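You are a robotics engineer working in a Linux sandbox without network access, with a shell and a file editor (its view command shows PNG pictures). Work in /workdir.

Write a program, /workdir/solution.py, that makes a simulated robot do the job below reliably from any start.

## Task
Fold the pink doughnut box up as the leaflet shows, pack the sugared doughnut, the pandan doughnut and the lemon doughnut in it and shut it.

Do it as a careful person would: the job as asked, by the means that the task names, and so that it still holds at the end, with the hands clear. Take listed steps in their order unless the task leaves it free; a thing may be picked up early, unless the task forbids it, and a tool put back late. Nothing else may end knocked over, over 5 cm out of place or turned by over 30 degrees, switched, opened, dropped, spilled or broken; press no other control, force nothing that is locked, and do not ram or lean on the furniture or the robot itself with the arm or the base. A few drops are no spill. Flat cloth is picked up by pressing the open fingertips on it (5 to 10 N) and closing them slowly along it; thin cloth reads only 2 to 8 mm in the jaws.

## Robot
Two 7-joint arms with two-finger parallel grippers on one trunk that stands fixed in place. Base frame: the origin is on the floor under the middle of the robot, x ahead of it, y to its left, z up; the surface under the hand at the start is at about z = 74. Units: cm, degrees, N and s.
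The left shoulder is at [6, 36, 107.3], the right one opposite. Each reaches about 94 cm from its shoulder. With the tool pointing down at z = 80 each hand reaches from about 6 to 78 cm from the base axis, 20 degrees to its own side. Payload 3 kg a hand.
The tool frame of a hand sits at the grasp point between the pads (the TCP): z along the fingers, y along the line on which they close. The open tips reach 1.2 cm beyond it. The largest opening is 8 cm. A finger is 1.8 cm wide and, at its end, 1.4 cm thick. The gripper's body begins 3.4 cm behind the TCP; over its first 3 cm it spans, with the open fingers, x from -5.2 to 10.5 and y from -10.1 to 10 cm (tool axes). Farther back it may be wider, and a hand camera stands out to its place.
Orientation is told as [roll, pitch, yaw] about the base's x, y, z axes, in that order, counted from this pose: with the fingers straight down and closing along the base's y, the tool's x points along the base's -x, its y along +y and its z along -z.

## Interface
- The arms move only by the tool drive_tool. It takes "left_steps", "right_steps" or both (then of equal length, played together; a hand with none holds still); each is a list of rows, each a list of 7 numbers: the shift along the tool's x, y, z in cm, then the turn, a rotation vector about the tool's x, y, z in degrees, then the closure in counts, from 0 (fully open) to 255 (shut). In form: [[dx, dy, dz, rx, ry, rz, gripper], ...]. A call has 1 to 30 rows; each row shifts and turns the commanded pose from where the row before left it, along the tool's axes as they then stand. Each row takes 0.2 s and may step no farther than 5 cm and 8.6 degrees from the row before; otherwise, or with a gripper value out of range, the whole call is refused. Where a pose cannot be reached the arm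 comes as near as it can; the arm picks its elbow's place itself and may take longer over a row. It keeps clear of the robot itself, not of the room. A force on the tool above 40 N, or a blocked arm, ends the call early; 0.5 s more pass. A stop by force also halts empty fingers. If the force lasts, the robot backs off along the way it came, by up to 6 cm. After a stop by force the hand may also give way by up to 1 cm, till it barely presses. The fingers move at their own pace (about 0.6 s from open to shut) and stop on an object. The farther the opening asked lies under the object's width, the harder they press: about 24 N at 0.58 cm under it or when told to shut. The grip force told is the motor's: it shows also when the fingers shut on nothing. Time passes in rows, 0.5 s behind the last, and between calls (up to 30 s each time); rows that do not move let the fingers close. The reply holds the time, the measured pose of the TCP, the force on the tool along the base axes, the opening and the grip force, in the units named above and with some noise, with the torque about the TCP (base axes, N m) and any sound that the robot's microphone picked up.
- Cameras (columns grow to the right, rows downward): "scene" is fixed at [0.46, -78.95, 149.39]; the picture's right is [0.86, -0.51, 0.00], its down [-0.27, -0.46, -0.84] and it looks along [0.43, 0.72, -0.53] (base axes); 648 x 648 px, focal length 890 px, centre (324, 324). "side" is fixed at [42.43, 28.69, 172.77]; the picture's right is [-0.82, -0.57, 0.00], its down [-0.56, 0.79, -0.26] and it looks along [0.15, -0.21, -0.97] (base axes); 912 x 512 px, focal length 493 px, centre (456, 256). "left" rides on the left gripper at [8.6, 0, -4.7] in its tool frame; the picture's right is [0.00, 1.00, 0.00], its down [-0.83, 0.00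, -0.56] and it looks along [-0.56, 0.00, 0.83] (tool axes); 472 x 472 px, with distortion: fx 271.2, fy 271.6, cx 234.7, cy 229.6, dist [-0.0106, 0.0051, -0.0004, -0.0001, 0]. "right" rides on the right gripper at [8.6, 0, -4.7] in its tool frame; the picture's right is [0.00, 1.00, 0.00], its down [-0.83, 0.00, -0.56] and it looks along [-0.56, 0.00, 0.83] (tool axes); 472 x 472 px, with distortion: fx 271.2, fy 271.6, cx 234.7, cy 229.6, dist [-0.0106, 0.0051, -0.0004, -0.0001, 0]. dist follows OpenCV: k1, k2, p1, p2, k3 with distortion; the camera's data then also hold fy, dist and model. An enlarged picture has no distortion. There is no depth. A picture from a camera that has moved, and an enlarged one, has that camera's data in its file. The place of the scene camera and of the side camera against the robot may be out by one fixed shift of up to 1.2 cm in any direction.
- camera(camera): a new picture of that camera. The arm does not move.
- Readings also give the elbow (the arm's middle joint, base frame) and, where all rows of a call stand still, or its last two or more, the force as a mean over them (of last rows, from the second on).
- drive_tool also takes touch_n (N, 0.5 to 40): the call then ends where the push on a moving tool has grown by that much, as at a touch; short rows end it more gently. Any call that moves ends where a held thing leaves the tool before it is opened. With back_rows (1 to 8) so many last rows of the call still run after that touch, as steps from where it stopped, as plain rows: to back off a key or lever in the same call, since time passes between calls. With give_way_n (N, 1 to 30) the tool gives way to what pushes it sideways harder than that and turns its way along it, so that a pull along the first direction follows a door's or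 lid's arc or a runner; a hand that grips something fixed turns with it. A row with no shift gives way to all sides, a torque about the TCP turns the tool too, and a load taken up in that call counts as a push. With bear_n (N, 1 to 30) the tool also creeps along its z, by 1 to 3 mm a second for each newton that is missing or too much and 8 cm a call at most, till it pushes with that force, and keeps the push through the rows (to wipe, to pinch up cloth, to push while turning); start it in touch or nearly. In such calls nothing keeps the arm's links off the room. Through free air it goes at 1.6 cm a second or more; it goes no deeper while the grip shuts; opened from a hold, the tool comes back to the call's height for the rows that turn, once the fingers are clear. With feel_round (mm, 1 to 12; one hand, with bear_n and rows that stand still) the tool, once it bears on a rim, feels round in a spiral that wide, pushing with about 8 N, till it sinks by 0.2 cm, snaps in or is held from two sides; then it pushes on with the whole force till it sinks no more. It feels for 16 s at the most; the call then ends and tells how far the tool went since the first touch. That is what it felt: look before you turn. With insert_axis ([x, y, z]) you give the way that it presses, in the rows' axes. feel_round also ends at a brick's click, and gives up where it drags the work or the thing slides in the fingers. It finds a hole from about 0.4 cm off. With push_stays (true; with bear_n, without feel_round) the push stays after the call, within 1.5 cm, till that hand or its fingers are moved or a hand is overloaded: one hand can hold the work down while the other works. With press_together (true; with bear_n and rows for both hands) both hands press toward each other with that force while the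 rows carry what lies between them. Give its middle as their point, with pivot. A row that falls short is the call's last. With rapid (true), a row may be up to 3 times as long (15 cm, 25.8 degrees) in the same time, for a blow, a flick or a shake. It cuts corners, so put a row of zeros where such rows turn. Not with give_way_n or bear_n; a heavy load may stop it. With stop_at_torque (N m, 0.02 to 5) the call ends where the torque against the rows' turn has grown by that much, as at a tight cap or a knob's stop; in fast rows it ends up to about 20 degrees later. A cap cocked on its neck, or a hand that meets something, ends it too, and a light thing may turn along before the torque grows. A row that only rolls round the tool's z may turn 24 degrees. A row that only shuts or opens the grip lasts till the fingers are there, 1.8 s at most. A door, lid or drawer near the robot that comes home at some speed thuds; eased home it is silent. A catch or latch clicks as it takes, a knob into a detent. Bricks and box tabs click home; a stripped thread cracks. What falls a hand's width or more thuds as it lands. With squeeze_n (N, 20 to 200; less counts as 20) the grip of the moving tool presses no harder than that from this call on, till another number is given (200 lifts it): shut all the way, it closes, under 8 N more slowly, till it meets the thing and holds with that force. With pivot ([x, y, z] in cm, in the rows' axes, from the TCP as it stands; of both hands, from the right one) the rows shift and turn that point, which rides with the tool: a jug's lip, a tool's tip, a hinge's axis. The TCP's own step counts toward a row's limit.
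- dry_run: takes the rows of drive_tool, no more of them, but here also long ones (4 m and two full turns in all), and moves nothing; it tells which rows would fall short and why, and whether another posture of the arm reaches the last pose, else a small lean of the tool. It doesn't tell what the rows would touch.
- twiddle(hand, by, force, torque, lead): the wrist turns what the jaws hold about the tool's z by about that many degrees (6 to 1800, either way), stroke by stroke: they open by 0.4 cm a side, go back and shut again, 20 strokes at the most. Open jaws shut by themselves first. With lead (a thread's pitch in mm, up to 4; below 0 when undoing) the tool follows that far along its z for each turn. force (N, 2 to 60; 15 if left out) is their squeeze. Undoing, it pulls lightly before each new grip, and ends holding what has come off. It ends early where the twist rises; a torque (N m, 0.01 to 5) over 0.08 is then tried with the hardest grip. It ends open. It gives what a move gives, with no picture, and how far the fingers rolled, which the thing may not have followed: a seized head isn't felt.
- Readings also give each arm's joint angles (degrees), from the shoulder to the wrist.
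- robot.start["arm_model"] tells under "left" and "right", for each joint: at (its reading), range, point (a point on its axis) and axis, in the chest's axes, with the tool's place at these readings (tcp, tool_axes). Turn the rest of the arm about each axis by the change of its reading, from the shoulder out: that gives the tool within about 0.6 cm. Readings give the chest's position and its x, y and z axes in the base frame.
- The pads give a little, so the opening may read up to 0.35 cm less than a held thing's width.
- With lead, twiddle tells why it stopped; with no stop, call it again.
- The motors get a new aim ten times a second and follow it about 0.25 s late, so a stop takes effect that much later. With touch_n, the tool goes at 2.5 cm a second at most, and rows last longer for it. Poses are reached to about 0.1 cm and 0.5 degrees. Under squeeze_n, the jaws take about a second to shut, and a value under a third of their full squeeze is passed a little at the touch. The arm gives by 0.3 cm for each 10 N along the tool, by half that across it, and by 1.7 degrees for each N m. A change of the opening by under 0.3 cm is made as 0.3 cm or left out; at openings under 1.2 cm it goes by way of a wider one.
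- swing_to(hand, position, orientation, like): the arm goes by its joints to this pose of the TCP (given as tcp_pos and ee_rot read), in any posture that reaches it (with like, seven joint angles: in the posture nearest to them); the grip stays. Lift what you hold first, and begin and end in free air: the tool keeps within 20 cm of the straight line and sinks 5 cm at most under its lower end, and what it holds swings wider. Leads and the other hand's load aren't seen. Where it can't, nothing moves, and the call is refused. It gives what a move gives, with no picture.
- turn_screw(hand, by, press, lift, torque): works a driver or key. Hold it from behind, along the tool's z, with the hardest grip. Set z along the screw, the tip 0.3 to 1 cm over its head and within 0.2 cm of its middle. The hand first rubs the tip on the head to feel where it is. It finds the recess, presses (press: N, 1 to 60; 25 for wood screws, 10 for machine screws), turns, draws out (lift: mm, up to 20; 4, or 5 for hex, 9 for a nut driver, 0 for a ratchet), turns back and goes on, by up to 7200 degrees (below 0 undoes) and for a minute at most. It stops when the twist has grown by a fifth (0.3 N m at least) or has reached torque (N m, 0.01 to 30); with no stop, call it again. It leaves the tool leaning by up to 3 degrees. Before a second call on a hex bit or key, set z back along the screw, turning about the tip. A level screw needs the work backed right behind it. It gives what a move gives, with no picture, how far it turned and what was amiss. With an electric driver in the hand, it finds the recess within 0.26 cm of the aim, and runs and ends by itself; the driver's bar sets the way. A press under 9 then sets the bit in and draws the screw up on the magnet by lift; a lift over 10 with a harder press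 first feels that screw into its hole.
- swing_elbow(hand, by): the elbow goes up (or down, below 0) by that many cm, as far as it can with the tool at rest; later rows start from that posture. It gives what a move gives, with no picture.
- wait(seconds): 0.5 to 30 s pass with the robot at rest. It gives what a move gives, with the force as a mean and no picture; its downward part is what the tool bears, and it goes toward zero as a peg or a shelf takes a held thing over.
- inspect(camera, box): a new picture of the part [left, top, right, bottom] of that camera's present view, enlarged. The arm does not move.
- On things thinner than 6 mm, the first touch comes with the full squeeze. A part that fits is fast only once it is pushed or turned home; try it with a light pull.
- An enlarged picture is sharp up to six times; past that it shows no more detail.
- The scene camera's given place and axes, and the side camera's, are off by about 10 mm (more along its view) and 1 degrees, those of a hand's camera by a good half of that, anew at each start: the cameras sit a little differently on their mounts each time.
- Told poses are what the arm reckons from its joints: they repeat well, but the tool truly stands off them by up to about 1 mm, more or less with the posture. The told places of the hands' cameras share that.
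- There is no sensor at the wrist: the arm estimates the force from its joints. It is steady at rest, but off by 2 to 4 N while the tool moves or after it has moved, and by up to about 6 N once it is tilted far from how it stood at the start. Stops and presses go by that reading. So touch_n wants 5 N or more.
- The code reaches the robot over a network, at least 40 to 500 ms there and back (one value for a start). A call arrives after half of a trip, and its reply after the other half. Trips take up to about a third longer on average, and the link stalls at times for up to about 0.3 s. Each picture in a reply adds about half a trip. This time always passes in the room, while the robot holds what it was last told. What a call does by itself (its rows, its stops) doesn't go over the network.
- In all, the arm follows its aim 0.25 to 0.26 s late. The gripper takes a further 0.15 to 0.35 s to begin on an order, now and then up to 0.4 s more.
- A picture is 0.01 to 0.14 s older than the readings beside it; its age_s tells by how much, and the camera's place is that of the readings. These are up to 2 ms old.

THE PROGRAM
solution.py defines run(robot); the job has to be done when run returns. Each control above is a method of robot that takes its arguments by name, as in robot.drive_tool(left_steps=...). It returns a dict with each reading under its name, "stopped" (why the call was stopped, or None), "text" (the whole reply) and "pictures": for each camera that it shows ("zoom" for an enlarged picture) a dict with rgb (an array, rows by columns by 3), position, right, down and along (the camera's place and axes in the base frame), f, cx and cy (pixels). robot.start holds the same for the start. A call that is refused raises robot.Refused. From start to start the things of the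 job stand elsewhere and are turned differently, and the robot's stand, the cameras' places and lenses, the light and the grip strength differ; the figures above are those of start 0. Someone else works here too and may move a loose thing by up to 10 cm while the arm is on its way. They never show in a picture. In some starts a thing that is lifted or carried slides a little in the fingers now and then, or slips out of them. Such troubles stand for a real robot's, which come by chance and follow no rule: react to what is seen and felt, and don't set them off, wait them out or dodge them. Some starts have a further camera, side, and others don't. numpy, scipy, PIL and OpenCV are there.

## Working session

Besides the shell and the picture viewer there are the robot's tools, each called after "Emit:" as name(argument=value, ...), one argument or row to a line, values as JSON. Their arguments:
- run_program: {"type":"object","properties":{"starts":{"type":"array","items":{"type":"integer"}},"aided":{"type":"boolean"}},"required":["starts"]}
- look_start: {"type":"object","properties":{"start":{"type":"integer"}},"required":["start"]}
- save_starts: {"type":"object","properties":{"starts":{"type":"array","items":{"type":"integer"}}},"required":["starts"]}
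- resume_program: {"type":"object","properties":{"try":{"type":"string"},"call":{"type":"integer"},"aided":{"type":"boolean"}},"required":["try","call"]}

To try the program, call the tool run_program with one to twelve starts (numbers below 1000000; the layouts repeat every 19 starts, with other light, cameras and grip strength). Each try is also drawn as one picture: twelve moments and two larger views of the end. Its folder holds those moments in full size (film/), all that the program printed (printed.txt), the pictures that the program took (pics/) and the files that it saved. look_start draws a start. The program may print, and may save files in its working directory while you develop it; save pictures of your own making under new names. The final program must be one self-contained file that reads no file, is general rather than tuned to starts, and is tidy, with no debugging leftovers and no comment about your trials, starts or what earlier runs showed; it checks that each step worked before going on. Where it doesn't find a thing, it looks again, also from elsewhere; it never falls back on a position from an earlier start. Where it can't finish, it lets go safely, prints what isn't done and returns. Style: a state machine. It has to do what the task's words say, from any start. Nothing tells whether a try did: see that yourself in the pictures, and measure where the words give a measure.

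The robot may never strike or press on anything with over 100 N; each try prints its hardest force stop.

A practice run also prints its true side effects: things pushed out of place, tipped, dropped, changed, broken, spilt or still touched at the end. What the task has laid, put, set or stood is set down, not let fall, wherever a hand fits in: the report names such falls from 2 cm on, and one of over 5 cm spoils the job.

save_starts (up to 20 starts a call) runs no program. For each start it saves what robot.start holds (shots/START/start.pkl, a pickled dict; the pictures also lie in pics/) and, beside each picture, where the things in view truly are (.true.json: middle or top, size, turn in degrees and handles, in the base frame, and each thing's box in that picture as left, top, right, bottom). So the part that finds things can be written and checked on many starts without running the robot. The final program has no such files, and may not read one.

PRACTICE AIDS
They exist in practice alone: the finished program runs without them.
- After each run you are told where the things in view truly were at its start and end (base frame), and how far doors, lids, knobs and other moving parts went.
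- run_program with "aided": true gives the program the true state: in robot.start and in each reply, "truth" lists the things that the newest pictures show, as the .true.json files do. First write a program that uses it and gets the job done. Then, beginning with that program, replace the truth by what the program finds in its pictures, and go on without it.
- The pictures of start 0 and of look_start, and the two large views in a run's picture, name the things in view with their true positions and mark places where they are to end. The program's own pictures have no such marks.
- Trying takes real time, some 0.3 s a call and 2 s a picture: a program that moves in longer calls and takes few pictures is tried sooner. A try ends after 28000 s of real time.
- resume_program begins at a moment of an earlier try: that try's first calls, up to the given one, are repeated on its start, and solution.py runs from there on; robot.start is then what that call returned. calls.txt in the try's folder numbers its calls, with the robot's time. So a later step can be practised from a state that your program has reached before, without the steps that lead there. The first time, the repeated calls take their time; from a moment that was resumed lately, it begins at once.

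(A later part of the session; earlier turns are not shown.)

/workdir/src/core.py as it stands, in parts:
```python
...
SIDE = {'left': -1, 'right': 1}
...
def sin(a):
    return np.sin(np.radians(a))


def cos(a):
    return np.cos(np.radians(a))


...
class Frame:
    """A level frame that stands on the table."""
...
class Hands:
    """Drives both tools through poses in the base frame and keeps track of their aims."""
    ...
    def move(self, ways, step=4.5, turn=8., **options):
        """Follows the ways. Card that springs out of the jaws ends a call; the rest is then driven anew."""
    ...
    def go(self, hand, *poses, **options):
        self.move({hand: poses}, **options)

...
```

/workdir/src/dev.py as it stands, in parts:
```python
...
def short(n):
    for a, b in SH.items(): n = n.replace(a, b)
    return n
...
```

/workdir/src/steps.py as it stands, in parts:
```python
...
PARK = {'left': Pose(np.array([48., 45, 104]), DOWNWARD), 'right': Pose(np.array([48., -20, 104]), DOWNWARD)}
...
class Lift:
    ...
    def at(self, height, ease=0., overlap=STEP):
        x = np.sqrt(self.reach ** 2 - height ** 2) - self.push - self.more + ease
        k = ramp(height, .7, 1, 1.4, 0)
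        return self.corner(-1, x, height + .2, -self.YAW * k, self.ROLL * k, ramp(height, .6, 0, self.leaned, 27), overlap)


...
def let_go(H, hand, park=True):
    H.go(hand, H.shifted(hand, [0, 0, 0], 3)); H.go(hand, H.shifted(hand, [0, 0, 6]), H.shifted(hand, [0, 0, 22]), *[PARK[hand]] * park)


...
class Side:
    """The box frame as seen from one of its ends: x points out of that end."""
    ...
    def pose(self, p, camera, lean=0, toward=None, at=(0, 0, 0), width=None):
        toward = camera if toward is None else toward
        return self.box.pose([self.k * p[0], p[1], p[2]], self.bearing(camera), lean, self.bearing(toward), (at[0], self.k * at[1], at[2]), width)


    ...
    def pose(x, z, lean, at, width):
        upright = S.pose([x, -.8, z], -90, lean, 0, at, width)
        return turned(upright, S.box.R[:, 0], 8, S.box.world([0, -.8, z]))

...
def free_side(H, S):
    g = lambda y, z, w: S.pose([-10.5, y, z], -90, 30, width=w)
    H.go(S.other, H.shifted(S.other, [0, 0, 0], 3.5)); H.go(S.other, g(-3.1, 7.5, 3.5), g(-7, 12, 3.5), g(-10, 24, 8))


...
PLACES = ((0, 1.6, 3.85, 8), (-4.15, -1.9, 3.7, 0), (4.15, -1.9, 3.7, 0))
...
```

```bash
cd /workdir; cat > fake.py <<'EOF'
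"""Kinematics-only stand-in for the robot: follows rows by differential IK and notes where it falls short."""
import pickle, numpy as np
from scipy.spatial.transform import Rotation as Rot
S0 = pickle.load(open('/workdir/shots/5/start.pkl', 'rb'))
def rodr(k, a):
    K = np.array([[0, -k[2], k[1]], [k[2], 0, -k[0]], [-k[1], k[0], 0]])
    return np.eye(3) + np.sin(a) * K + (1 - np.cos(a)) * K @ K
def logR(R):
    v = np.array([R[2, 1] - R[1, 2], R[0, 2] - R[2, 0], R[1, 0] - R[0, 1]]) / 2
    s = np.linalg.norm(v); a = np.arctan2(s, (np.trace(R) - 1) / 2)
    return v if s < 1e-9 else v * a / s
class Arm:
    def __init__(s, hand):
        m = S0['arm_model'][hand]; s.at = np.radians(m['at']); s.ax = np.array(m['axis']); s.ax /= np.linalg.norm(s.ax, axis=1)[:, None]
        s.pt = np.array(m['point']) + [0, 0, 107.29]; s.rng = np.radians(m['range']); s.tcp = np.array(S0[hand + '_tcp_pos'])
        s.R0 = Rot.from_matrix(np.array(m['tool_axes']).T).as_matrix(); s.q = s.at.copy(); s.p, s.R = s.fk(s.q)[:2]
    def fk(s, q):
        R, t, A, P = np.eye(3), np.zeros(3), [], []
        for i in range(7):
            A.append(R @ s.ax[i]); P.append(R @ s.pt[i] + t)
            Q = rodr(s.ax[i], q[i] - s.at[i]); t = R @ (s.pt[i] - Q @ s.pt[i]) + t; R = R @ Q
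        p = R @ s.tcp + t; A, P = np.array(A), np.array(P)
        return p, R @ s.R0, np.vstack([np.cross(A, p - P).T / 30, A.T]), P
    def solve(s, p, R):
        q = s.q.copy(); lo, hi = s.rng.T.copy(); lo[3] = np.radians(27); mid, half = (lo + hi) / 2, (hi - lo) / 2
        for it in range(25):
            pp, RR, J, P = s.fk(q); e = np.r_[(p - pp) / 30, logR(R @ RR.T)]
            if it > 1 and np.abs(e).max() < 1e-3: break
            free = np.ones(7)
            for _ in range(2):
                Jf = J * free; G = Jf.T @ np.linalg.inv(Jf @ Jf.T + 1e-3 * np.eye(6))
                u = (q - mid) / half; pull = -.1 * u ** 7 * (it < 2); pull[2] -= .01 * q[2] * (it < 2)
                dq = G @ e + (np.eye(7) - G @ Jf) @ (pull * free)
                hit = ((q + dq < lo) | (q + dq > hi)) & ((q <= lo + 1e-6) | (q >= hi - 1e-6))
                if not hit.any(): break
                free[hit] = 0
            q = np.clip(q + dq * min(1, .3 / max(1e-9, np.abs(dq).max())), lo, hi)
        s.jump = np.degrees(np.abs(q - s.q).max()); s.q = q; s.P = P
        return np.linalg.norm(e[:3]) * 30, np.degrees(np.linalg.norm(e[3:]))
class Fake:
    Refused = RuntimeError
    def __init__(s):
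        s.arms = {h: Arm(h) for h in ('left', 'right')}; s.w = {'left': 8, 'right': 8}; s.n = 0; s.clock = 0; s.reset(); s.start = s.reply(); s.trace = []
    def reset(s): s.worst = {h: dict(short=0, reach=0, jump=0, margin=999, joint=0) for h in s.arms}
    def reply(s):
        r = dict(stopped=None, text='', clock=s.clock)
        for h, a in s.arms.items():
            r.update({h + '_tcp_pos': a.p, h + '_ee_rot': Rot.from_matrix(a.R @ np.diag([-1., 1, -1])).as_euler('xyz', degrees=True), h + '_wrist_force': np.zeros(3),
                      h + '_grip_width': s.w[h], h + '_grip_force': 2., h + '_joint angles': np.degrees(a.q)})
        return r
    def wait(s, seconds): s.clock += seconds; return s.reply()
    def drive_tool(s, **kw):
        for h, a in s.arms.items():
            for row in kw.get(h + '_steps', []):
                a.p = a.p + a.R @ row[:3]; a.R = a.R @ Rot.from_rotvec(row[3:6], degrees=True).as_matrix(); s.w[h] = 8 * (1 - row[6] / 255)
                d, t = a.solve(a.p, a.R); W = s.worst[h]
                m = np.degrees(np.minimum(a.q - a.rng[:, 0], a.rng[:, 1] - a.q))
                if m.min() < W['margin']: W['margin'], W['joint'] = m.min(), m.argmin() + 1
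                W['short'] = max(W['short'], d, t / 3); W['reach'] = max(W['reach'], np.linalg.norm(a.P[4] - a.P[0])); W['jump'] = max(W['jump'], a.jump)
                s.trace.append((h, a.p, a.R, s.w[h]))
        return s.reply()
    def brief(s):
        out = ' '.join(f"{h[0].upper()}:r{W['reach']:.0f}" + (f" SHORT{W['short']:.1f}" if W['short'] > .15 else '') + (f" j{W['joint']}m{W['margin']:.0f}" if W['margin'] < 8 else '') + (f" jump{W['jump']:.0f}" if W['jump'] > 30 else '') for h, W in s.worst.items() if W['reach'])
        s.reset(); return out
EOF
cat > /tmp/t3.py <<'EOF'
import sys,time; sys.path.insert(0,'/workdir')
from fake import *
exec(open('/workdir/src/core.py').read()); exec(open('/workdir/src/steps.py').read())
note=lambda t:None
def trial(x,y,yaw):
    r=Fake(); H=Hands(r); box=Frame([x,y,74],yaw); out=[]
    H.move({h:[PARK[h]] for h in SIDE}); r.brief()
    def do(n,f,*a,**k): f(*a,**k); out.append((n,r.brief()))
    for h in ('right','left'):
        S=Side(box,h); do('hold',hold_front,H,S,note); do('fe'+h[0],front_ear,H,S,note); do('be',back_ear,H,S,note,erect=True)
        do('lift',lift_flap,H,S,note); do('roll',roll_flap,H,S,note); let_go(H,S.other); H.go(h,PARK[h]); r.brief()
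    for h in ('right','left'):
        S=Side(box,h); do('side',hold_side,H,S,note); do('wing'+h[0],fold_wing,H,S,note); do('tuck',fold_tuck,H,S,note); free_side(H,S); r.brief()
        do('rim',hold_rim,H,S,note); do('lid',shut_lid,H,S,note);  H.move({h:[PARK[h]] for h in SIDE}); r.brief()
    for p in PLACES: do('pack',pack,H,box,[50,-15,76.3],p,note)
    print(x,y,yaw,' | '.join(f'{n} {b}' for n,b in out))
t=time.time()
for a in eval(sys.argv[1]): trial(*a)
print(time.time()-t)
EOF
python3 /tmp/t3.py "[(51,25,-90),(44,25,-90),(44,35,-90),(46,15,-90)]"
```

```text
51 25 -90 hold L:r37 | fer R:r55 | be R:r63 | lift R:r50 | roll R:r58 | hold R:r56 | fel L:r36 | be L:r59 | lift L:r44 | roll L:r39 | side L:r35 j4m0 jump65 | wingr R:r58 | tuck R:r70 | rim L:r41 j4m2 | lid R:r72 SHORT7.0 | side R:r54 | wingl L:r58 | tuck L:r50 SHORT7.4 j5m0 jump30 | rim R:r52 | lid L:r59 SHORT9.8 j5m0 | pack R:r67 | pack R:r70 | pack R:r66
44 25 -90 hold L:r37 j4m1 | fer R:r51 | be R:r59 | lift R:r45 | roll R:r54 | hold R:r52 | fel L:r35 j4m1 | be L:r54 | lift L:r37 | roll L:r33 | side L:r31 SHORT4.5 j4m0 jump80 | wingr R:r53 | tuck R:r66 | rim L:r48 SHORT5.1 j6m0 jump35 | lid R:r72 SHORT3.9 jump30 | side R:r52 j7m3 | wingl L:r52 SHORT13.0 j6m0 jump109 | tuck L:r43 SHORT6.6 j5m0 jump40 | rim R:r47 | lid L:r55 SHORT13.5 j5m0 jump49 | pack R:r64 | pack R:r67 | pack R:r64
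44 35 -90 hold L:r37 j4m5 | fer R:r59 | be R:r64 | lift R:r52 | roll R:r63 | hold R:r60 | fel L:r36 j4m7 | be L:r59 | lift L:r43 | roll L:r38 | side L:r32 SHORT2.9 j4m0 jump64 | wingr R:r60 | tuck R:r72 SHORT1.0 | rim L:r49 SHORT7.3 j6m0 jump34 | lid R:r72 SHORT9.0 jump35 | side R:r59 | wingl L:r58 SHORT32.8 j6m0 jump67 | tuck L:r43 SHORT1.3 j2m0 | rim R:r55 | lid L:r52 | pack R:r72 | pack R:r72 SHORT2.3 | pack R:r71
46 15 -90 hold L:r37 j4m8 | fer R:r45 | be R:r55 | lift R:r41 | roll R:r48 | hold R:r46 | fel L:r34 j4m3 | be L:r52 | lift L:r37 | roll L:r31 | side L:r34 SHORT1.3 j4m0 jump58 | wingr R:r51 | tuck R:r60 | rim L:r36 SHORT1.3 j4m0 | lid R:r72 SHORT0.2 jump38 | side R:r45 j7m0 | wingl L:r49 | tuck L:r44 SHORT3.3 j6m0 | rim R:r42 j1m0 jump49 | lid L:r57 | pack R:r56 | pack R:r59 | pack R:r55
6.284945011138916
```

```bash
cd /workdir; cat > /tmp/t3.py <<'EOF'
import sys,time,re; sys.path.insert(0,'/workdir')
from fake import *
exec(open('/workdir/src/core.py').read()); exec(open('/workdir/src/steps.py').read())
note=lambda t:None
def trial(x,y,yaw):
    r=Fake(); H=Hands(r); box=Frame([x,y,74],yaw); out=[]
    def fresh():
        for h in SIDE: r.arms[h]=Arm(h)
        H.reply=r.reply(); H.aim={h:H.pose(h) for h in SIDE}; H.move({h:[PARK[h]] for h in SIDE}); r.brief()
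    def do(n,f,*a,**k): f(*a,**k); out.append((n,r.brief()))
    for h in ('right','left'):
        fresh(); S=Side(box,h); do('hold',hold_front,H,S,note); do('fe',front_ear,H,S,note); do('be',back_ear,H,S,note,erect=True)
        do('lift',lift_flap,H,S,note); do('roll',roll_flap,H,S,note)
    for h in ('right','left'):
        fresh(); S=Side(box,h); do('side',hold_side,H,S,note); do('wing',fold_wing,H,S,note); do('tuck',fold_tuck,H,S,note); fresh()
        do('rim',hold_rim,H,S,note); do('lid',shut_lid,H,S,note,x=3)
    fresh(); do('pack',pack,H,box,[50,-15,76.3],PLACES[1],note)
    print(x,y,yaw,' | '.join(f'{n} {b}' for n,b in out if re.search('SHORT|r7|m[0-3]',b)))
for a in eval(sys.argv[1]): trial(*a)
EOF
python3 /tmp/t3.py "[(x,y,-90) for x in (48,52,56) for y in (10,17,24,31,38)]+[(52,y,a) for a in (-75,-105) for y in (17,24,38)]"
python3 - <<'EOF'
import json,glob,numpy as np
for i in range(19):
    T={}
    for f in glob.glob(f'/workdir/shots/{i}/pics/*.true.json'):
        for t in json.load(open(f))['things']: T[t['name']]=t
    b=T.get('serving board'); 
    print(i, b and (b['centre'][:2], b['yaw']), [T[n+' doughnut']['centre'][:2] if n+' doughnut' in T else None for n in ('sugared','pandan','lemon')])
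EOF
```

```text
48 10 -90 side L:r34 j4m0 jump43 | side R:r43 j7m0 jump31
48 17 -90 side L:r33 SHORT0.6 j4m0 jump49 | lid R:r71 | side R:r48 j7m0
48 24 -90 side L:r32 SHORT1.7 j4m0 jump63 | lid R:r72 SHORT2.4 jump33 | side R:r53 j7m3 | tuck L:r46 SHORT6.5 j5m0 jump41
48 31 -90 side L:r32 SHORT1.2 j4m0 jump67 | tuck R:r72 SHORT0.4 | lid R:r72 SHORT5.6 jump32 | tuck L:r43 SHORT6.3 j6m0 | pack R:r72 SHORT1.1
48 38 -90 side L:r35 j4m0 jump67 | tuck R:r72 SHORT4.0 | lid R:r72 SHORT9.1 | tuck L:r46 SHORT0.6 j7m0 jump46 | pack R:r72 SHORT5.5
52 10 -90 side L:r34 j4m2 jump33 | lid R:r70 | side R:r46 j7m0
52 17 -90 side L:r34 SHORT0.2 j4m0 jump49 | lid R:r72 SHORT1.4 | side R:r51 j7m2
52 24 -90 side L:r36 j4m0 jump67 | tuck R:r70 | lid R:r72 SHORT4.3 | tuck L:r47 SHORT4.8 j6m0 jump50 | pack R:r70
52 31 -90 side L:r33 SHORT0.4 j4m0 jump51 | tuck R:r72 SHORT2.0 | lid R:r72 SHORT7.4 | tuck L:r47 SHORT5.3 j6m0 jump31 | pack R:r72 SHORT2.5
52 38 -90 be R:r70 | side L:r34 j4m0 jump41 | tuck R:r72 SHORT5.5 j2m6 | lid R:r72 SHORT10.9 | tuck L:r51 SHORT6.6 j6m0 jump88 | pack R:r72 SHORT7.0
56 10 -90 lid R:r72 SHORT0.9 | side R:r49 j7m3
56 17 -90 side L:r35 j6m0 jump52 | lid R:r72 SHORT3.4 | tuck L:r52 SHORT2.6 j6m0 jump32
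56 24 -90 side L:r34 j6m1 | tuck R:r72 SHORT0.4 | lid R:r72 SHORT6.2 | tuck L:r51 SHORT4.5 j6m0 jump32 | pack R:r72
56 31 -90 side L:r34 j6m0 jump38 | tuck R:r72 SHORT3.6 | lid R:r72 SHORT9.4 jump31 | tuck L:r50 SHORT5.7 j6m0 | pack R:r72 SHORT4.1
56 38 -90 be R:r72 SHORT0.4 j2m0 jump55 | roll R:r72 | side L:r35 j6m3 jump37 | tuck R:r72 SHORT7.2 j2m6 | lid R:r72 SHORT12.8 | wing L:r70 | tuck L:r52 SHORT5.5 j6m0 jump32 | pack R:r72 SHORT8.5
52 17 -75 side L:r34 SHORT0.3 j4m0 jump102 | lid R:r72 SHORT3.4
52 24 -75 side L:r34 j4m0 jump47 | tuck R:r72 | lid R:r72 SHORT6.4
52 38 -75 be R:r72 SHORT3.3 j2m0 jump40 | roll R:r70 | side L:r35 j4m0 jump65 | wing R:r72 | tuck R:r72 SHORT6.8 j2m5 | lid R:r72 SHORT13.0 | tuck L:r47 SHORT6.5 j6m0 jump102 | pack R:r72 SHORT6.2
52 17 -105 side L:r35 j6m0 jump36 | lid R:r70 | side R:r50 j7m0 | tuck L:r50 SHORT8.4 j6m0 jump68
52 24 -105 side L:r35 j6m0 jump44 | lid R:r72 SHORT1.8 | side R:r56 j7m0 | tuck L:r49 SHORT7.0 j6m0 jump56 | pack R:r71
52 38 -105 be R:r65 j2m0 | be L:r72 | wing R:r63 SHORT1.3 j2m0 jump50 | tuck R:r72 SHORT4.3 j2m6 | lid R:r72 SHORT8.1 jump33 | wing L:r72 SHORT0.6 j2m6 jump37 | tuck L:r54 SHORT2.6 j6m0 jump32 | pack R:r72 SHORT7.6
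0 ([61.8, -18.5], -67.0) [[53.8, -22.0], [61.8, -18.5], [69.9, -15.0]]
1 ([42.6, -21.9], 177.0) [[43.2, -13.2], [42.6, -21.9], [42.1, -30.7]]
2 None [[48.2, -31.3], [51.9, -23.3], [55.5, -15.2]]
3 ([46.1, -19.2], -63.0) [[38.3, -23.2], [46.1, -19.2], [53.9, -15.2]]
4 ([44.7, -12.6], -122.0) [[37.2, -8.0], [44.7, -12.6], [52.2, -17.3]]
5 ([47.8, -15.5], -46.0) [[41.5, -21.7], [47.8, -15.5], [54.1, -9.4]]
6 ([54.5, -13.3], -121.0) [[46.9, -8.8], [54.5, -13.3], [62.1, -17.7]]
7 ([56.1, -2.0], 83.0) [[64.9, -3.0], [56.1, -2.0], [47.4, -0.9]]
8 ([44.3, -19.1], -118.0) [[36.5, -15.0], [44.3, -19.1], [52.1, -23.2]]
9 ([62.9, -15.5], 60.0) [[70.5, -20.0], [62.9, -15.5], [55.4, -11.1]]
10 ([60.7, -14.5], 68.0) [[68.9, -17.8], [60.7, -14.5], [52.5, -11.3]]
11 ([59.8, -4.0], 148.0) [[64.5, 3.4], [59.8, -4.0], [55.1, -11.5]]
12 ([54.1, -18.4], -122.0) [[46.6, -13.6], [54.1, -18.4], [61.5, -23.1]]
13 None [[35.0, -21.2], [42.8, -25.2], [50.6, -29.3]]
14 None [[40.4, -28.7], [44.2, -20.8], [48.1, -12.9]]
15 ([63.1, -26.2], -102.0) [[54.5, -24.4], [63.1, -26.2], [71.7, -28.0]]
16 ([41.9, -12.3], 41.0) [[47.6, -18.9], [41.9, -12.3], [36.1, -5.6]]
17 ([46.9, -17.1], -109.0) [[38.6, -14.2], [46.9, -17.1], [55.2, -20.0]]
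18 ([54.9, -12.1], -26.0) [[51.1, -20.0], [54.9, -12.1], [58.7, -4.2]]
```

```bash
cd /workdir; cp -r src src_old; python3 - <<'EOF'
import pickle,numpy as np
s=pickle.load(open('shots/5/start.pkl','rb'))
for k,p in s['pictures'].items(): print(k,{a:(b if a!='rgb' else (b.shape,b.dtype)) for a,b in p.items()})
EOF
sed -n 1,60p runs/049_start5/log.txt | cut -c1-200; ls -la --time-style=full-iso runs/058_start5/ runs/058_start13 | grep -E "solution|film.png|log.txt"
```

```text
scene {'position': array([ 12.65,  77.88, 140.38]), 'right': array([-0.8535, -0.5211,  0.    ]), 'down': array([-0.3329,  0.5452, -0.7694]), 'along': array([ 0.401 , -0.6567, -0.6387]), 'f': 509.8, 'cx': 324.0, 'cy': 324.0, 'age_s': 0.083, 'rgb': ((648, 648, 3), dtype('uint8'))}
right {'position': array([ 54.05, -20.32, 111.36]), 'right': array([7.e-04, 1.e+00, 0.e+00]), 'down': array([ 8.259e-01, -6.000e-04,  5.639e-01]), 'along': array([ 5.639e-01, -3.000e-04, -8.259e-01]), 'f': 271.2, 'cx': 234.7, 'cy': 229.6, 'fy': 271.6, 'dist': array([-0.0106,  0.0051, -0.0004, -0.0001,  0.    ]), 'model': 'radial', 'age_s': 0.041, 'rgb': ((472, 472, 3), dtype('uint8'))}
left {'position': array([ 33.78,  28.94, 112.39]), 'right': array([0.0033, 1.    , 0.0025]), 'down': array([ 0.826 , -0.0042,  0.5636]), 'along': array([ 5.636e-01,  1.000e-04, -8.260e-01]), 'f': 271.2, 'cx': 234.7, 'cy': 229.6, 'fy': 271.6, 'dist': array([-0.0106,  0.0051, -0.0004, -0.0001,  0.    ]), 'model': 'radial', 'age_s': 0.043, 'rgb': ((472, 472, 3), dtype('uint8'))}
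side {'position': array([ 33.72,  -7.56, 177.93]), 'right': array([ 0.9322, -0.3619,  0.    ]), 'down': array([-0.3516, -0.9055, -0.2378]), 'along': array([ 0.0861,  0.2217, -0.9713]), 'f': 434.0, 'cx': 456.0, 'cy': 256.0, 'age_s': 0.062, 'rgb': ((512, 912, 3), dtype('uint8'))}
7 pinch t530 R(44.8,-2.2,29.7)e(0.0,0.0,0.1)F(0,1,0) box(0.0,0.0,0.1)y0t0 back=88 front=90 LfrontE=90 Linner=91 Louter=90 Ltop=88 RbackE=83 RfrontE=94 tuck=0
10 push t539 R(25.2,0.3,1.3)e(0.3,0.1,0.1)F(5,2,1) box(-0.1,0.1,0.2)y0t0 back=88 front=90 LfrontE=90 Linner=91 Louter=90 Ltop=88 RbackE=83
11 walk t542 R(25.0,-0.3,1.7)e(0.3,0.1,-0.0)F(7,2,-0) box(-0.2,0.1,0.2)y0t0 back=88 front=90 LfrontE=90 Linner=91 Louter=90 Ltop=88 RbackE=83 Rinner=2 Router=1 Rtop=2
12 up t545 R(23.5,0.1,6.5)e(0.1,0.1,0.0)F(1,0,-0) box(-0.2,0.1,0.2)y0t0 back=88 front=90 LfrontE=90 Linner=91 Louter=90 Ltop=88 RbackE=83 RfrontE=94 Rinner=13 Router=15 Rtop=14
13 to70 t548 R(16.5,0.1,12.4)e(0.0,0.1,0.1)F(1,1,-0) box(-0.2,0.1,0.2)y0t0 front=90 LfrontE=90 Linner=91 Louter=90 Ltop=88 RbackE=86 RfrontE=94 Rinner=8 Router=60 Rtop=14
15 rest t566 R(23.3,0.0,6.2)e(-0.0,0.0,0.1)F(-1,1,1) box(-0.1,0.2,0.2)y0t0 back=88 front=90 LfrontE=90 Linner=91 Louter=90 Ltop=88 RbackE=83 RfrontE=94 Rinner=1 Router=33 Rtop=6
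16 away t570 R(29.9,0.0,12.1)e(-0.1,0.0,0.1)F(-1,0,-1) box(-0.1,0.2,0.2)y0t0 back=88 front=90 LfrontE=90 Linner=91 Louter=90 Ltop=88 Rinner=1 Rtop=6
18 to85 t577 R(17.0,-0.5,11.4)e(-0.0,0.0,0.1)F(2,1,2) box(-0.1,0.2,0.2)y0t0 front=90 LfrontE=90 Linner=91 Louter=90 Ltop=88 RbackE=88 RfrontE=94 Rinner=4 Router=80 Rtop=10
19 to140 t579 R(12.6,-0.7,9.8)e(-0.0,0.0,0.2)F(-0,3,3) box(-0.1,0.2,0.1)y1t0 front=90 LfrontE=90 Linner=91 Louter=90 Ltop=88 RbackE=90 RfrontE=94 Rinner=13 Router=90 Rtop=36
20 to180 t581 R(10.7,-0.9,8.3)e(-0.1,0.1,0.2)F(-0,2,3) box(-0.1,0.2,0.2)y1t0 front=90 LfrontE=90 Linner=91 Louter=90 Ltop=88 RbackE=90 RfrontE=94 Rinner=10 Router=90 Rtop=75
21 to200 t582 R(10.9,-1.0,7.2)e(-0.0,0.0,0.2)F(-2,0,2) box(-0.1,0.2,0.1)y1t0 front=90 LfrontE=90 Linner=91 Louter=90 Ltop=88 RbackE=89 RfrontE=94 Rinner=9 Router=88 Rtop=98
22 backed t585 R(8.9,-0.9,7.2)e(-0.1,0.0,0.1)F(0,1,1) box(-0.1,0.2,0.2)y1t0 front=90 LfrontE=90 Linner=91 Louter=90 Ltop=88 RbackE=89 RfrontE=92 Rinner=9 Router=89 Rtop=98
24 clamp3.8 3.78 t588 R(9.0,-0.7,4.2)e(-0.1,0.1,0.2)F(-3,1,3) box(-0.1,0.2,0.1)y1t0 front=90 LfrontE=90 Linner=91 Louter=90 Ltop=88 RbackE=90 RfrontE=92 Rinner=44 Router=90 Rtop=99
26 clamp2.6 2.6 t592 R(9.6,-0.8,3.9)e(-0.0,0.0,0.1)F(-1,1,1) box(-0.2,0.2,0.2)y1t0 front=90 LfrontE=90 Linner=91 Louter=90 Ltop=88 RbackE=90 RfrontE=90 Rinner=60 Router=90 Rtop=98
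28 clamp1.5 1.67 t595 R(10.1,-0.7,4.1)e(-0.0,0.1,0.2)F(-1,0,4) box(-0.0,0.2,0.1)y1t0 front=90 LfrontE=90 Linner=91 Louter=90 Ltop=88 RbackE=90 RfrontE=90 Rinner=92 Router=90 Rtop=77
30 clamp0 0.9 t598 R(10.4,-0.7,4.2)e(0.0,0.1,0.2)F(0,-1,4) box(-0.1,0.2,0.1)y1t0 front=90 LfrontE=90 Linner=91 Louter=90 Ltop=88 RbackE=90 RfrontE=90 Rinner=110 Router=90 Rtop=70
32 clamp0.9 1.02 t602 R(10.4,-0.7,4.3)e(0.0,0.1,0.3)F(-2,0,0) box(-0.0,0.2,0.2)y1t0 front=90 LfrontE=90 Linner=91 Louter=90 Ltop=88 RbackE=90 RfrontE=90 Rinner=109 Router=90 Rtop=69
   ! 33 heard: click, click
34 clamp0.9 0.99 t605 R(10.3,-0.6,3.8)e(-0.1,0.2,0.7)F(4,0,10) box(-0.1,0.2,0.1)y1t0 front=90 LfrontE=90 Linner=91 Louter=90 Ltop=88 RbackE=90 RfrontE=90 Rinner=98 Router=90 Rtop=82
36 clamp2.2 2.17 t608 R(10.3,-0.6,3.7)e(-0.1,0.2,0.5)F(-0,2,7) box(-0.1,0.2,0.1)y1t0 front=90 LfrontE=90 Linner=91 Louter=90 Ltop=88 RbackE=90 RfrontE=90 Rinner=97 Router=90 Rtop=82
37 away t610 R(24.0,-3.0,14.2)e(-0.0,0.0,0.2)F(-1,0,1) box(-0.1,0.2,0.2)y1t0 back=89 front=90 LfrontE=90 Linner=91 Louter=90 Ltop=88 lid=0 RfrontE=90 Rtop=82
42 pinch t624 R(24.0,-3.1,14.1)e(-0.1,0.0,0.1)F(1,-1,1) box(0.0,0.0,0.2)y0t0 back=89 front=90 LfrontE=90 Linner=92 Louter=90 Ltop=88 lid=0 Router=90 Rtop=82
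43 near t628 R(21.0,10.6,13.5)e(-0.0,0.1,0.1)F(2,-0,1) box(0.0,0.0,0.2)y0t0 back=89 front=90 LfrontE=90 Linner=92 Louter=90 Ltop=88 lid=0 RbackE=90 Rtop=82
44 behind t630 R(14.6,10.6,12.7)e(-0.1,0.0,0.1)F(3,0,1) box(0.0,0.0,0.2)y0t0 back=89 front=90 LfrontE=90 Linner=92 Louter=90 Ltop=88 RbackE=90 Router=90 Rtop=82
45 wing90 6.51 t634 R(11.2,6.0,12.6)e(0.0,0.0,0.0)F(4,1,0) box(-0.1,-0.0,0.3)y0t1 front=90 LfrontE=90 Linner=92 Louter=90 Ltop=88 RbackE=90 Rinner=97 Rwing=86 Router=90 Rtop=82
46 wing130 4.5 t636 R(9.1,5.6,12.7)e(0.1,0.1,0.1)F(3,1,2) box(-0.1,0.1,0.3)y1t1 LfrontE=90 Linner=92 Louter=90 Ltop=88 lid=-1 RbackE=90 Rinner=97 Rwing=125 Router=90 Rtop=82
47 wing156 1.71 t638 R(8.1,5.4,12.7)e(0.1,0.1,0.1)F(3,2,1) box(-0.1,0.1,0.3)y1t1 LfrontE=90 Linner=92 Louter=90 Ltop=88 RbackE=90 Rinner=97 Rwing=152 Router=90 Rtop=82
48 held t658 R(8.1,5.3,12.7)e(0.1,0.1,0.1)F(2,1,0) box(-0.1,0.1,0.3)y1t1 LfrontE=90 Linner=92 Louter=90 Ltop=88 RbackE=90 Rinner=97 Rwing=152 Router=90 Rtop=82
49 rest t660 R(11.9,6.3,12.7)e(-0.0,0.0,0.1)F(-0,1,1) box(-0.1,0.1,0.1)y1t0 front=90 LfrontE=90 Linner=92 Louter=90 Ltop=88 RbackE=90 Rinner=97 Rwing=91 Router=90 Rtop=82
50 away t665 R(28.0,0.1,18.1)e(-0.0,0.1,0.1)F(-1,2,-1) box(-0.1,0.1,0.1)y1t0 back=90 front=90 LfrontE=90 Linner=92 Louter=90 Ltop=88 lid=-1 Rwing=91 Rtop=82 tuck=0
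56 pinch t679 L(-27.9,-2.5,24.1)e(0.0,0.0,0.1)F(-2,-1,1) box(0.0,0.0,0.1)y0t0 back=90 front=90 Linner=92 lid=-1 RbackE=90 RfrontE=90 Rinner=98 Rwing=91 Router=90 Rtop=83 tuck=0
57 near t683 L(-21.0,10.5,13.5)e(0.0,0.0,0.1)F(-3,-2,-2) box(-0.1,-0.1,0.1)y0t0 back=90 front=90 Ltop=87 lid=-1 RbackE=90 RfrontE=90 Rinner=98 Rwing=90 Router=90 Rtop=83
58 behind t685 L(-14.7,10.6,12.6)e(-0.0,0.0,0.1)F(-4,-3,-2) box(-0.1,-0.1,0.1)y0t0 back=90 front=90 Louter=90 Ltop=87 RbackE=90 RfrontE=90 Rinner=98 Rwing=90 Router=90 Rtop=83
59 wing90 6.54 t688 L(-11.3,6.0,12.7)e(-0.1,0.0,0.1)F(-4,-2,-3) box(-0.1,-0.1,0.3)y0t1 front=90 Linner=92 Lwing=86 Louter=90 Ltop=87 RbackE=90 RfrontE=90 Rinner=98 Rwing=90 Router=90 Rtop=83
60 wing130 4.53 t690 L(-9.1,5.5,12.7)e(-0.1,0.1,0.1)F(-5,-2,-2) box(0.0,0.0,0.3)y0t1 Linner=92 Lwing=129 Louter=90 Ltop=87 lid=-1 RbackE=90 RfrontE=90 Rinner=98 Rwing=90 Router=90 Rtop=83
61 wing156 1.52 t692 L(-8.1,5.3,12.6)e(-0.1,0.0,0.1)F(-6,-1,-2) box(0.0,0.1,0.2)y-1t0 Linner=92 Lwing=156 Louter=90 Ltop=87 RbackE=90 RfrontE=90 Rinner=98 Rwing=90 Router=90 Rtop=83
62 held t713 L(-8.1,5.3,12.6)e(-0.1,0.0,0.1)F(-4,-2,-2) box(0.0,0.0,0.2)y-1t0 Linner=92 Lwing=156 Louter=90 Ltop=87 lid=-1 RbackE=90 RfrontE=90 Rinner=98 Rwing=90 Router=90 Rtop=83
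63 rest t715 L(-11.9,6.3,12.7)e(-0.0,0.1,0.1)F(-3,-2,-3) box(-0.1,0.0,0.1)y0t0 front=90 Linner=92 Lwing=93 Louter=90 Ltop=87 RbackE=90 RfrontE=90 Rinner=98 Rwing=90 Router=90 Rtop=83
64 away t719 L(-28.0,0.1,18.0)e(0.0,0.1,0.0)F(-1,-1,0) box(-0.1,-0.1,0.1)y0t0 back=90 front=90 Lwing=93 lid=-1 RbackE=90 RfrontE=90 Rinner=98 Rwing=90 Router=90 Rtop=83 tuck=0
67 pinch 0.28 t728 L(-4.0,5.9,22.3)e(-0.0,0.1,0.0)F(-1,-3,1) box(-0.1,-0.2,0.1)y0t0 back=90 front=90 Lwing=93 lid=-1 RbackE=90 RfrontE=90 Rinner=98 Rwing=90 Router=90 Rtop=83 tuck=2
68 turn t732 L(-3.9,9.2,20.2)e(0.1,-0.0,0.4)F(0,-4,8) box(-0.1,0.0,0.1)y0t0 back=84 front=90 Lwing=93 lid=-23 RbackE=90 RfrontE=90 Rinner=98 Rwing=90 Router=90 Rtop=83 tuck=61
69 turn t735 L(-4.0,11.6,13.5)e(0.0,0.1,0.3)F(-3,-1,2) box(-0.1,-0.1,0.1)y0t0 back=87 front=90 Lwing=93 lid=-61 RbackE=90 RfrontE=90 Rinner=98 Rwing=90 Router=90 Rtop=83 tuck=128
70 held t756 L(-3.9,11.5,13.5)e(0.1,0.0,0.3)F(-2,-2,1) box(-0.1,-0.1,0.1)y0t0 back=87 front=90 Lwing=93 lid=-62 RbackE=90 RfrontE=90 Rinner=98 Rwing=90 Router=90 Rtop=83 tuck=129
71 eased t759 L(-4.0,9.8,18.8)e(0.0,0.0,-0.0)F(-1,-4,-0) box(-0.2,-0.1,0.2)y0t0 back=89 front=90 Lwing=93 lid=-39 RbackE=90 RfrontE=90 Rinner=98 Rwing=90 Router=90 Rtop=83 tuck=78
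73 away t765 L(-20.0,-2.0,30.1)e(0.0,0.0,0.1)F(-1,-1,1) box(-0.1,-0.2,0.1)y0t0 back=89 front=90 Linner=92 lid=-36 RbackE=90 RfrontE=90 Rinner=98 Rwing=90 Router=90 Rtop=83 tuck=77
-rw-r--r--  1 agent agent 1043746 1970-01-01 00:00:00.000000000 +0000 film.png
-rw-r--r--  1 agent agent    1755 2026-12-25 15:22:01.276971452 +0000 log.txt
-rw-r--r--  1 agent agent   25074 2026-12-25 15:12:52.497917929 +0000 solution.py
-rw-r--r--  1 agent agent 1088536 1970-01-01 00:00:00.000000000 +0000 film.png
-rw-r--r--  1 agent agent    1718 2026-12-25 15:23:45.226340842 +0000 log.txt
-rw-r--r--  1 agent agent   25074 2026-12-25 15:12:54.716992140 +0000 solution.py
```

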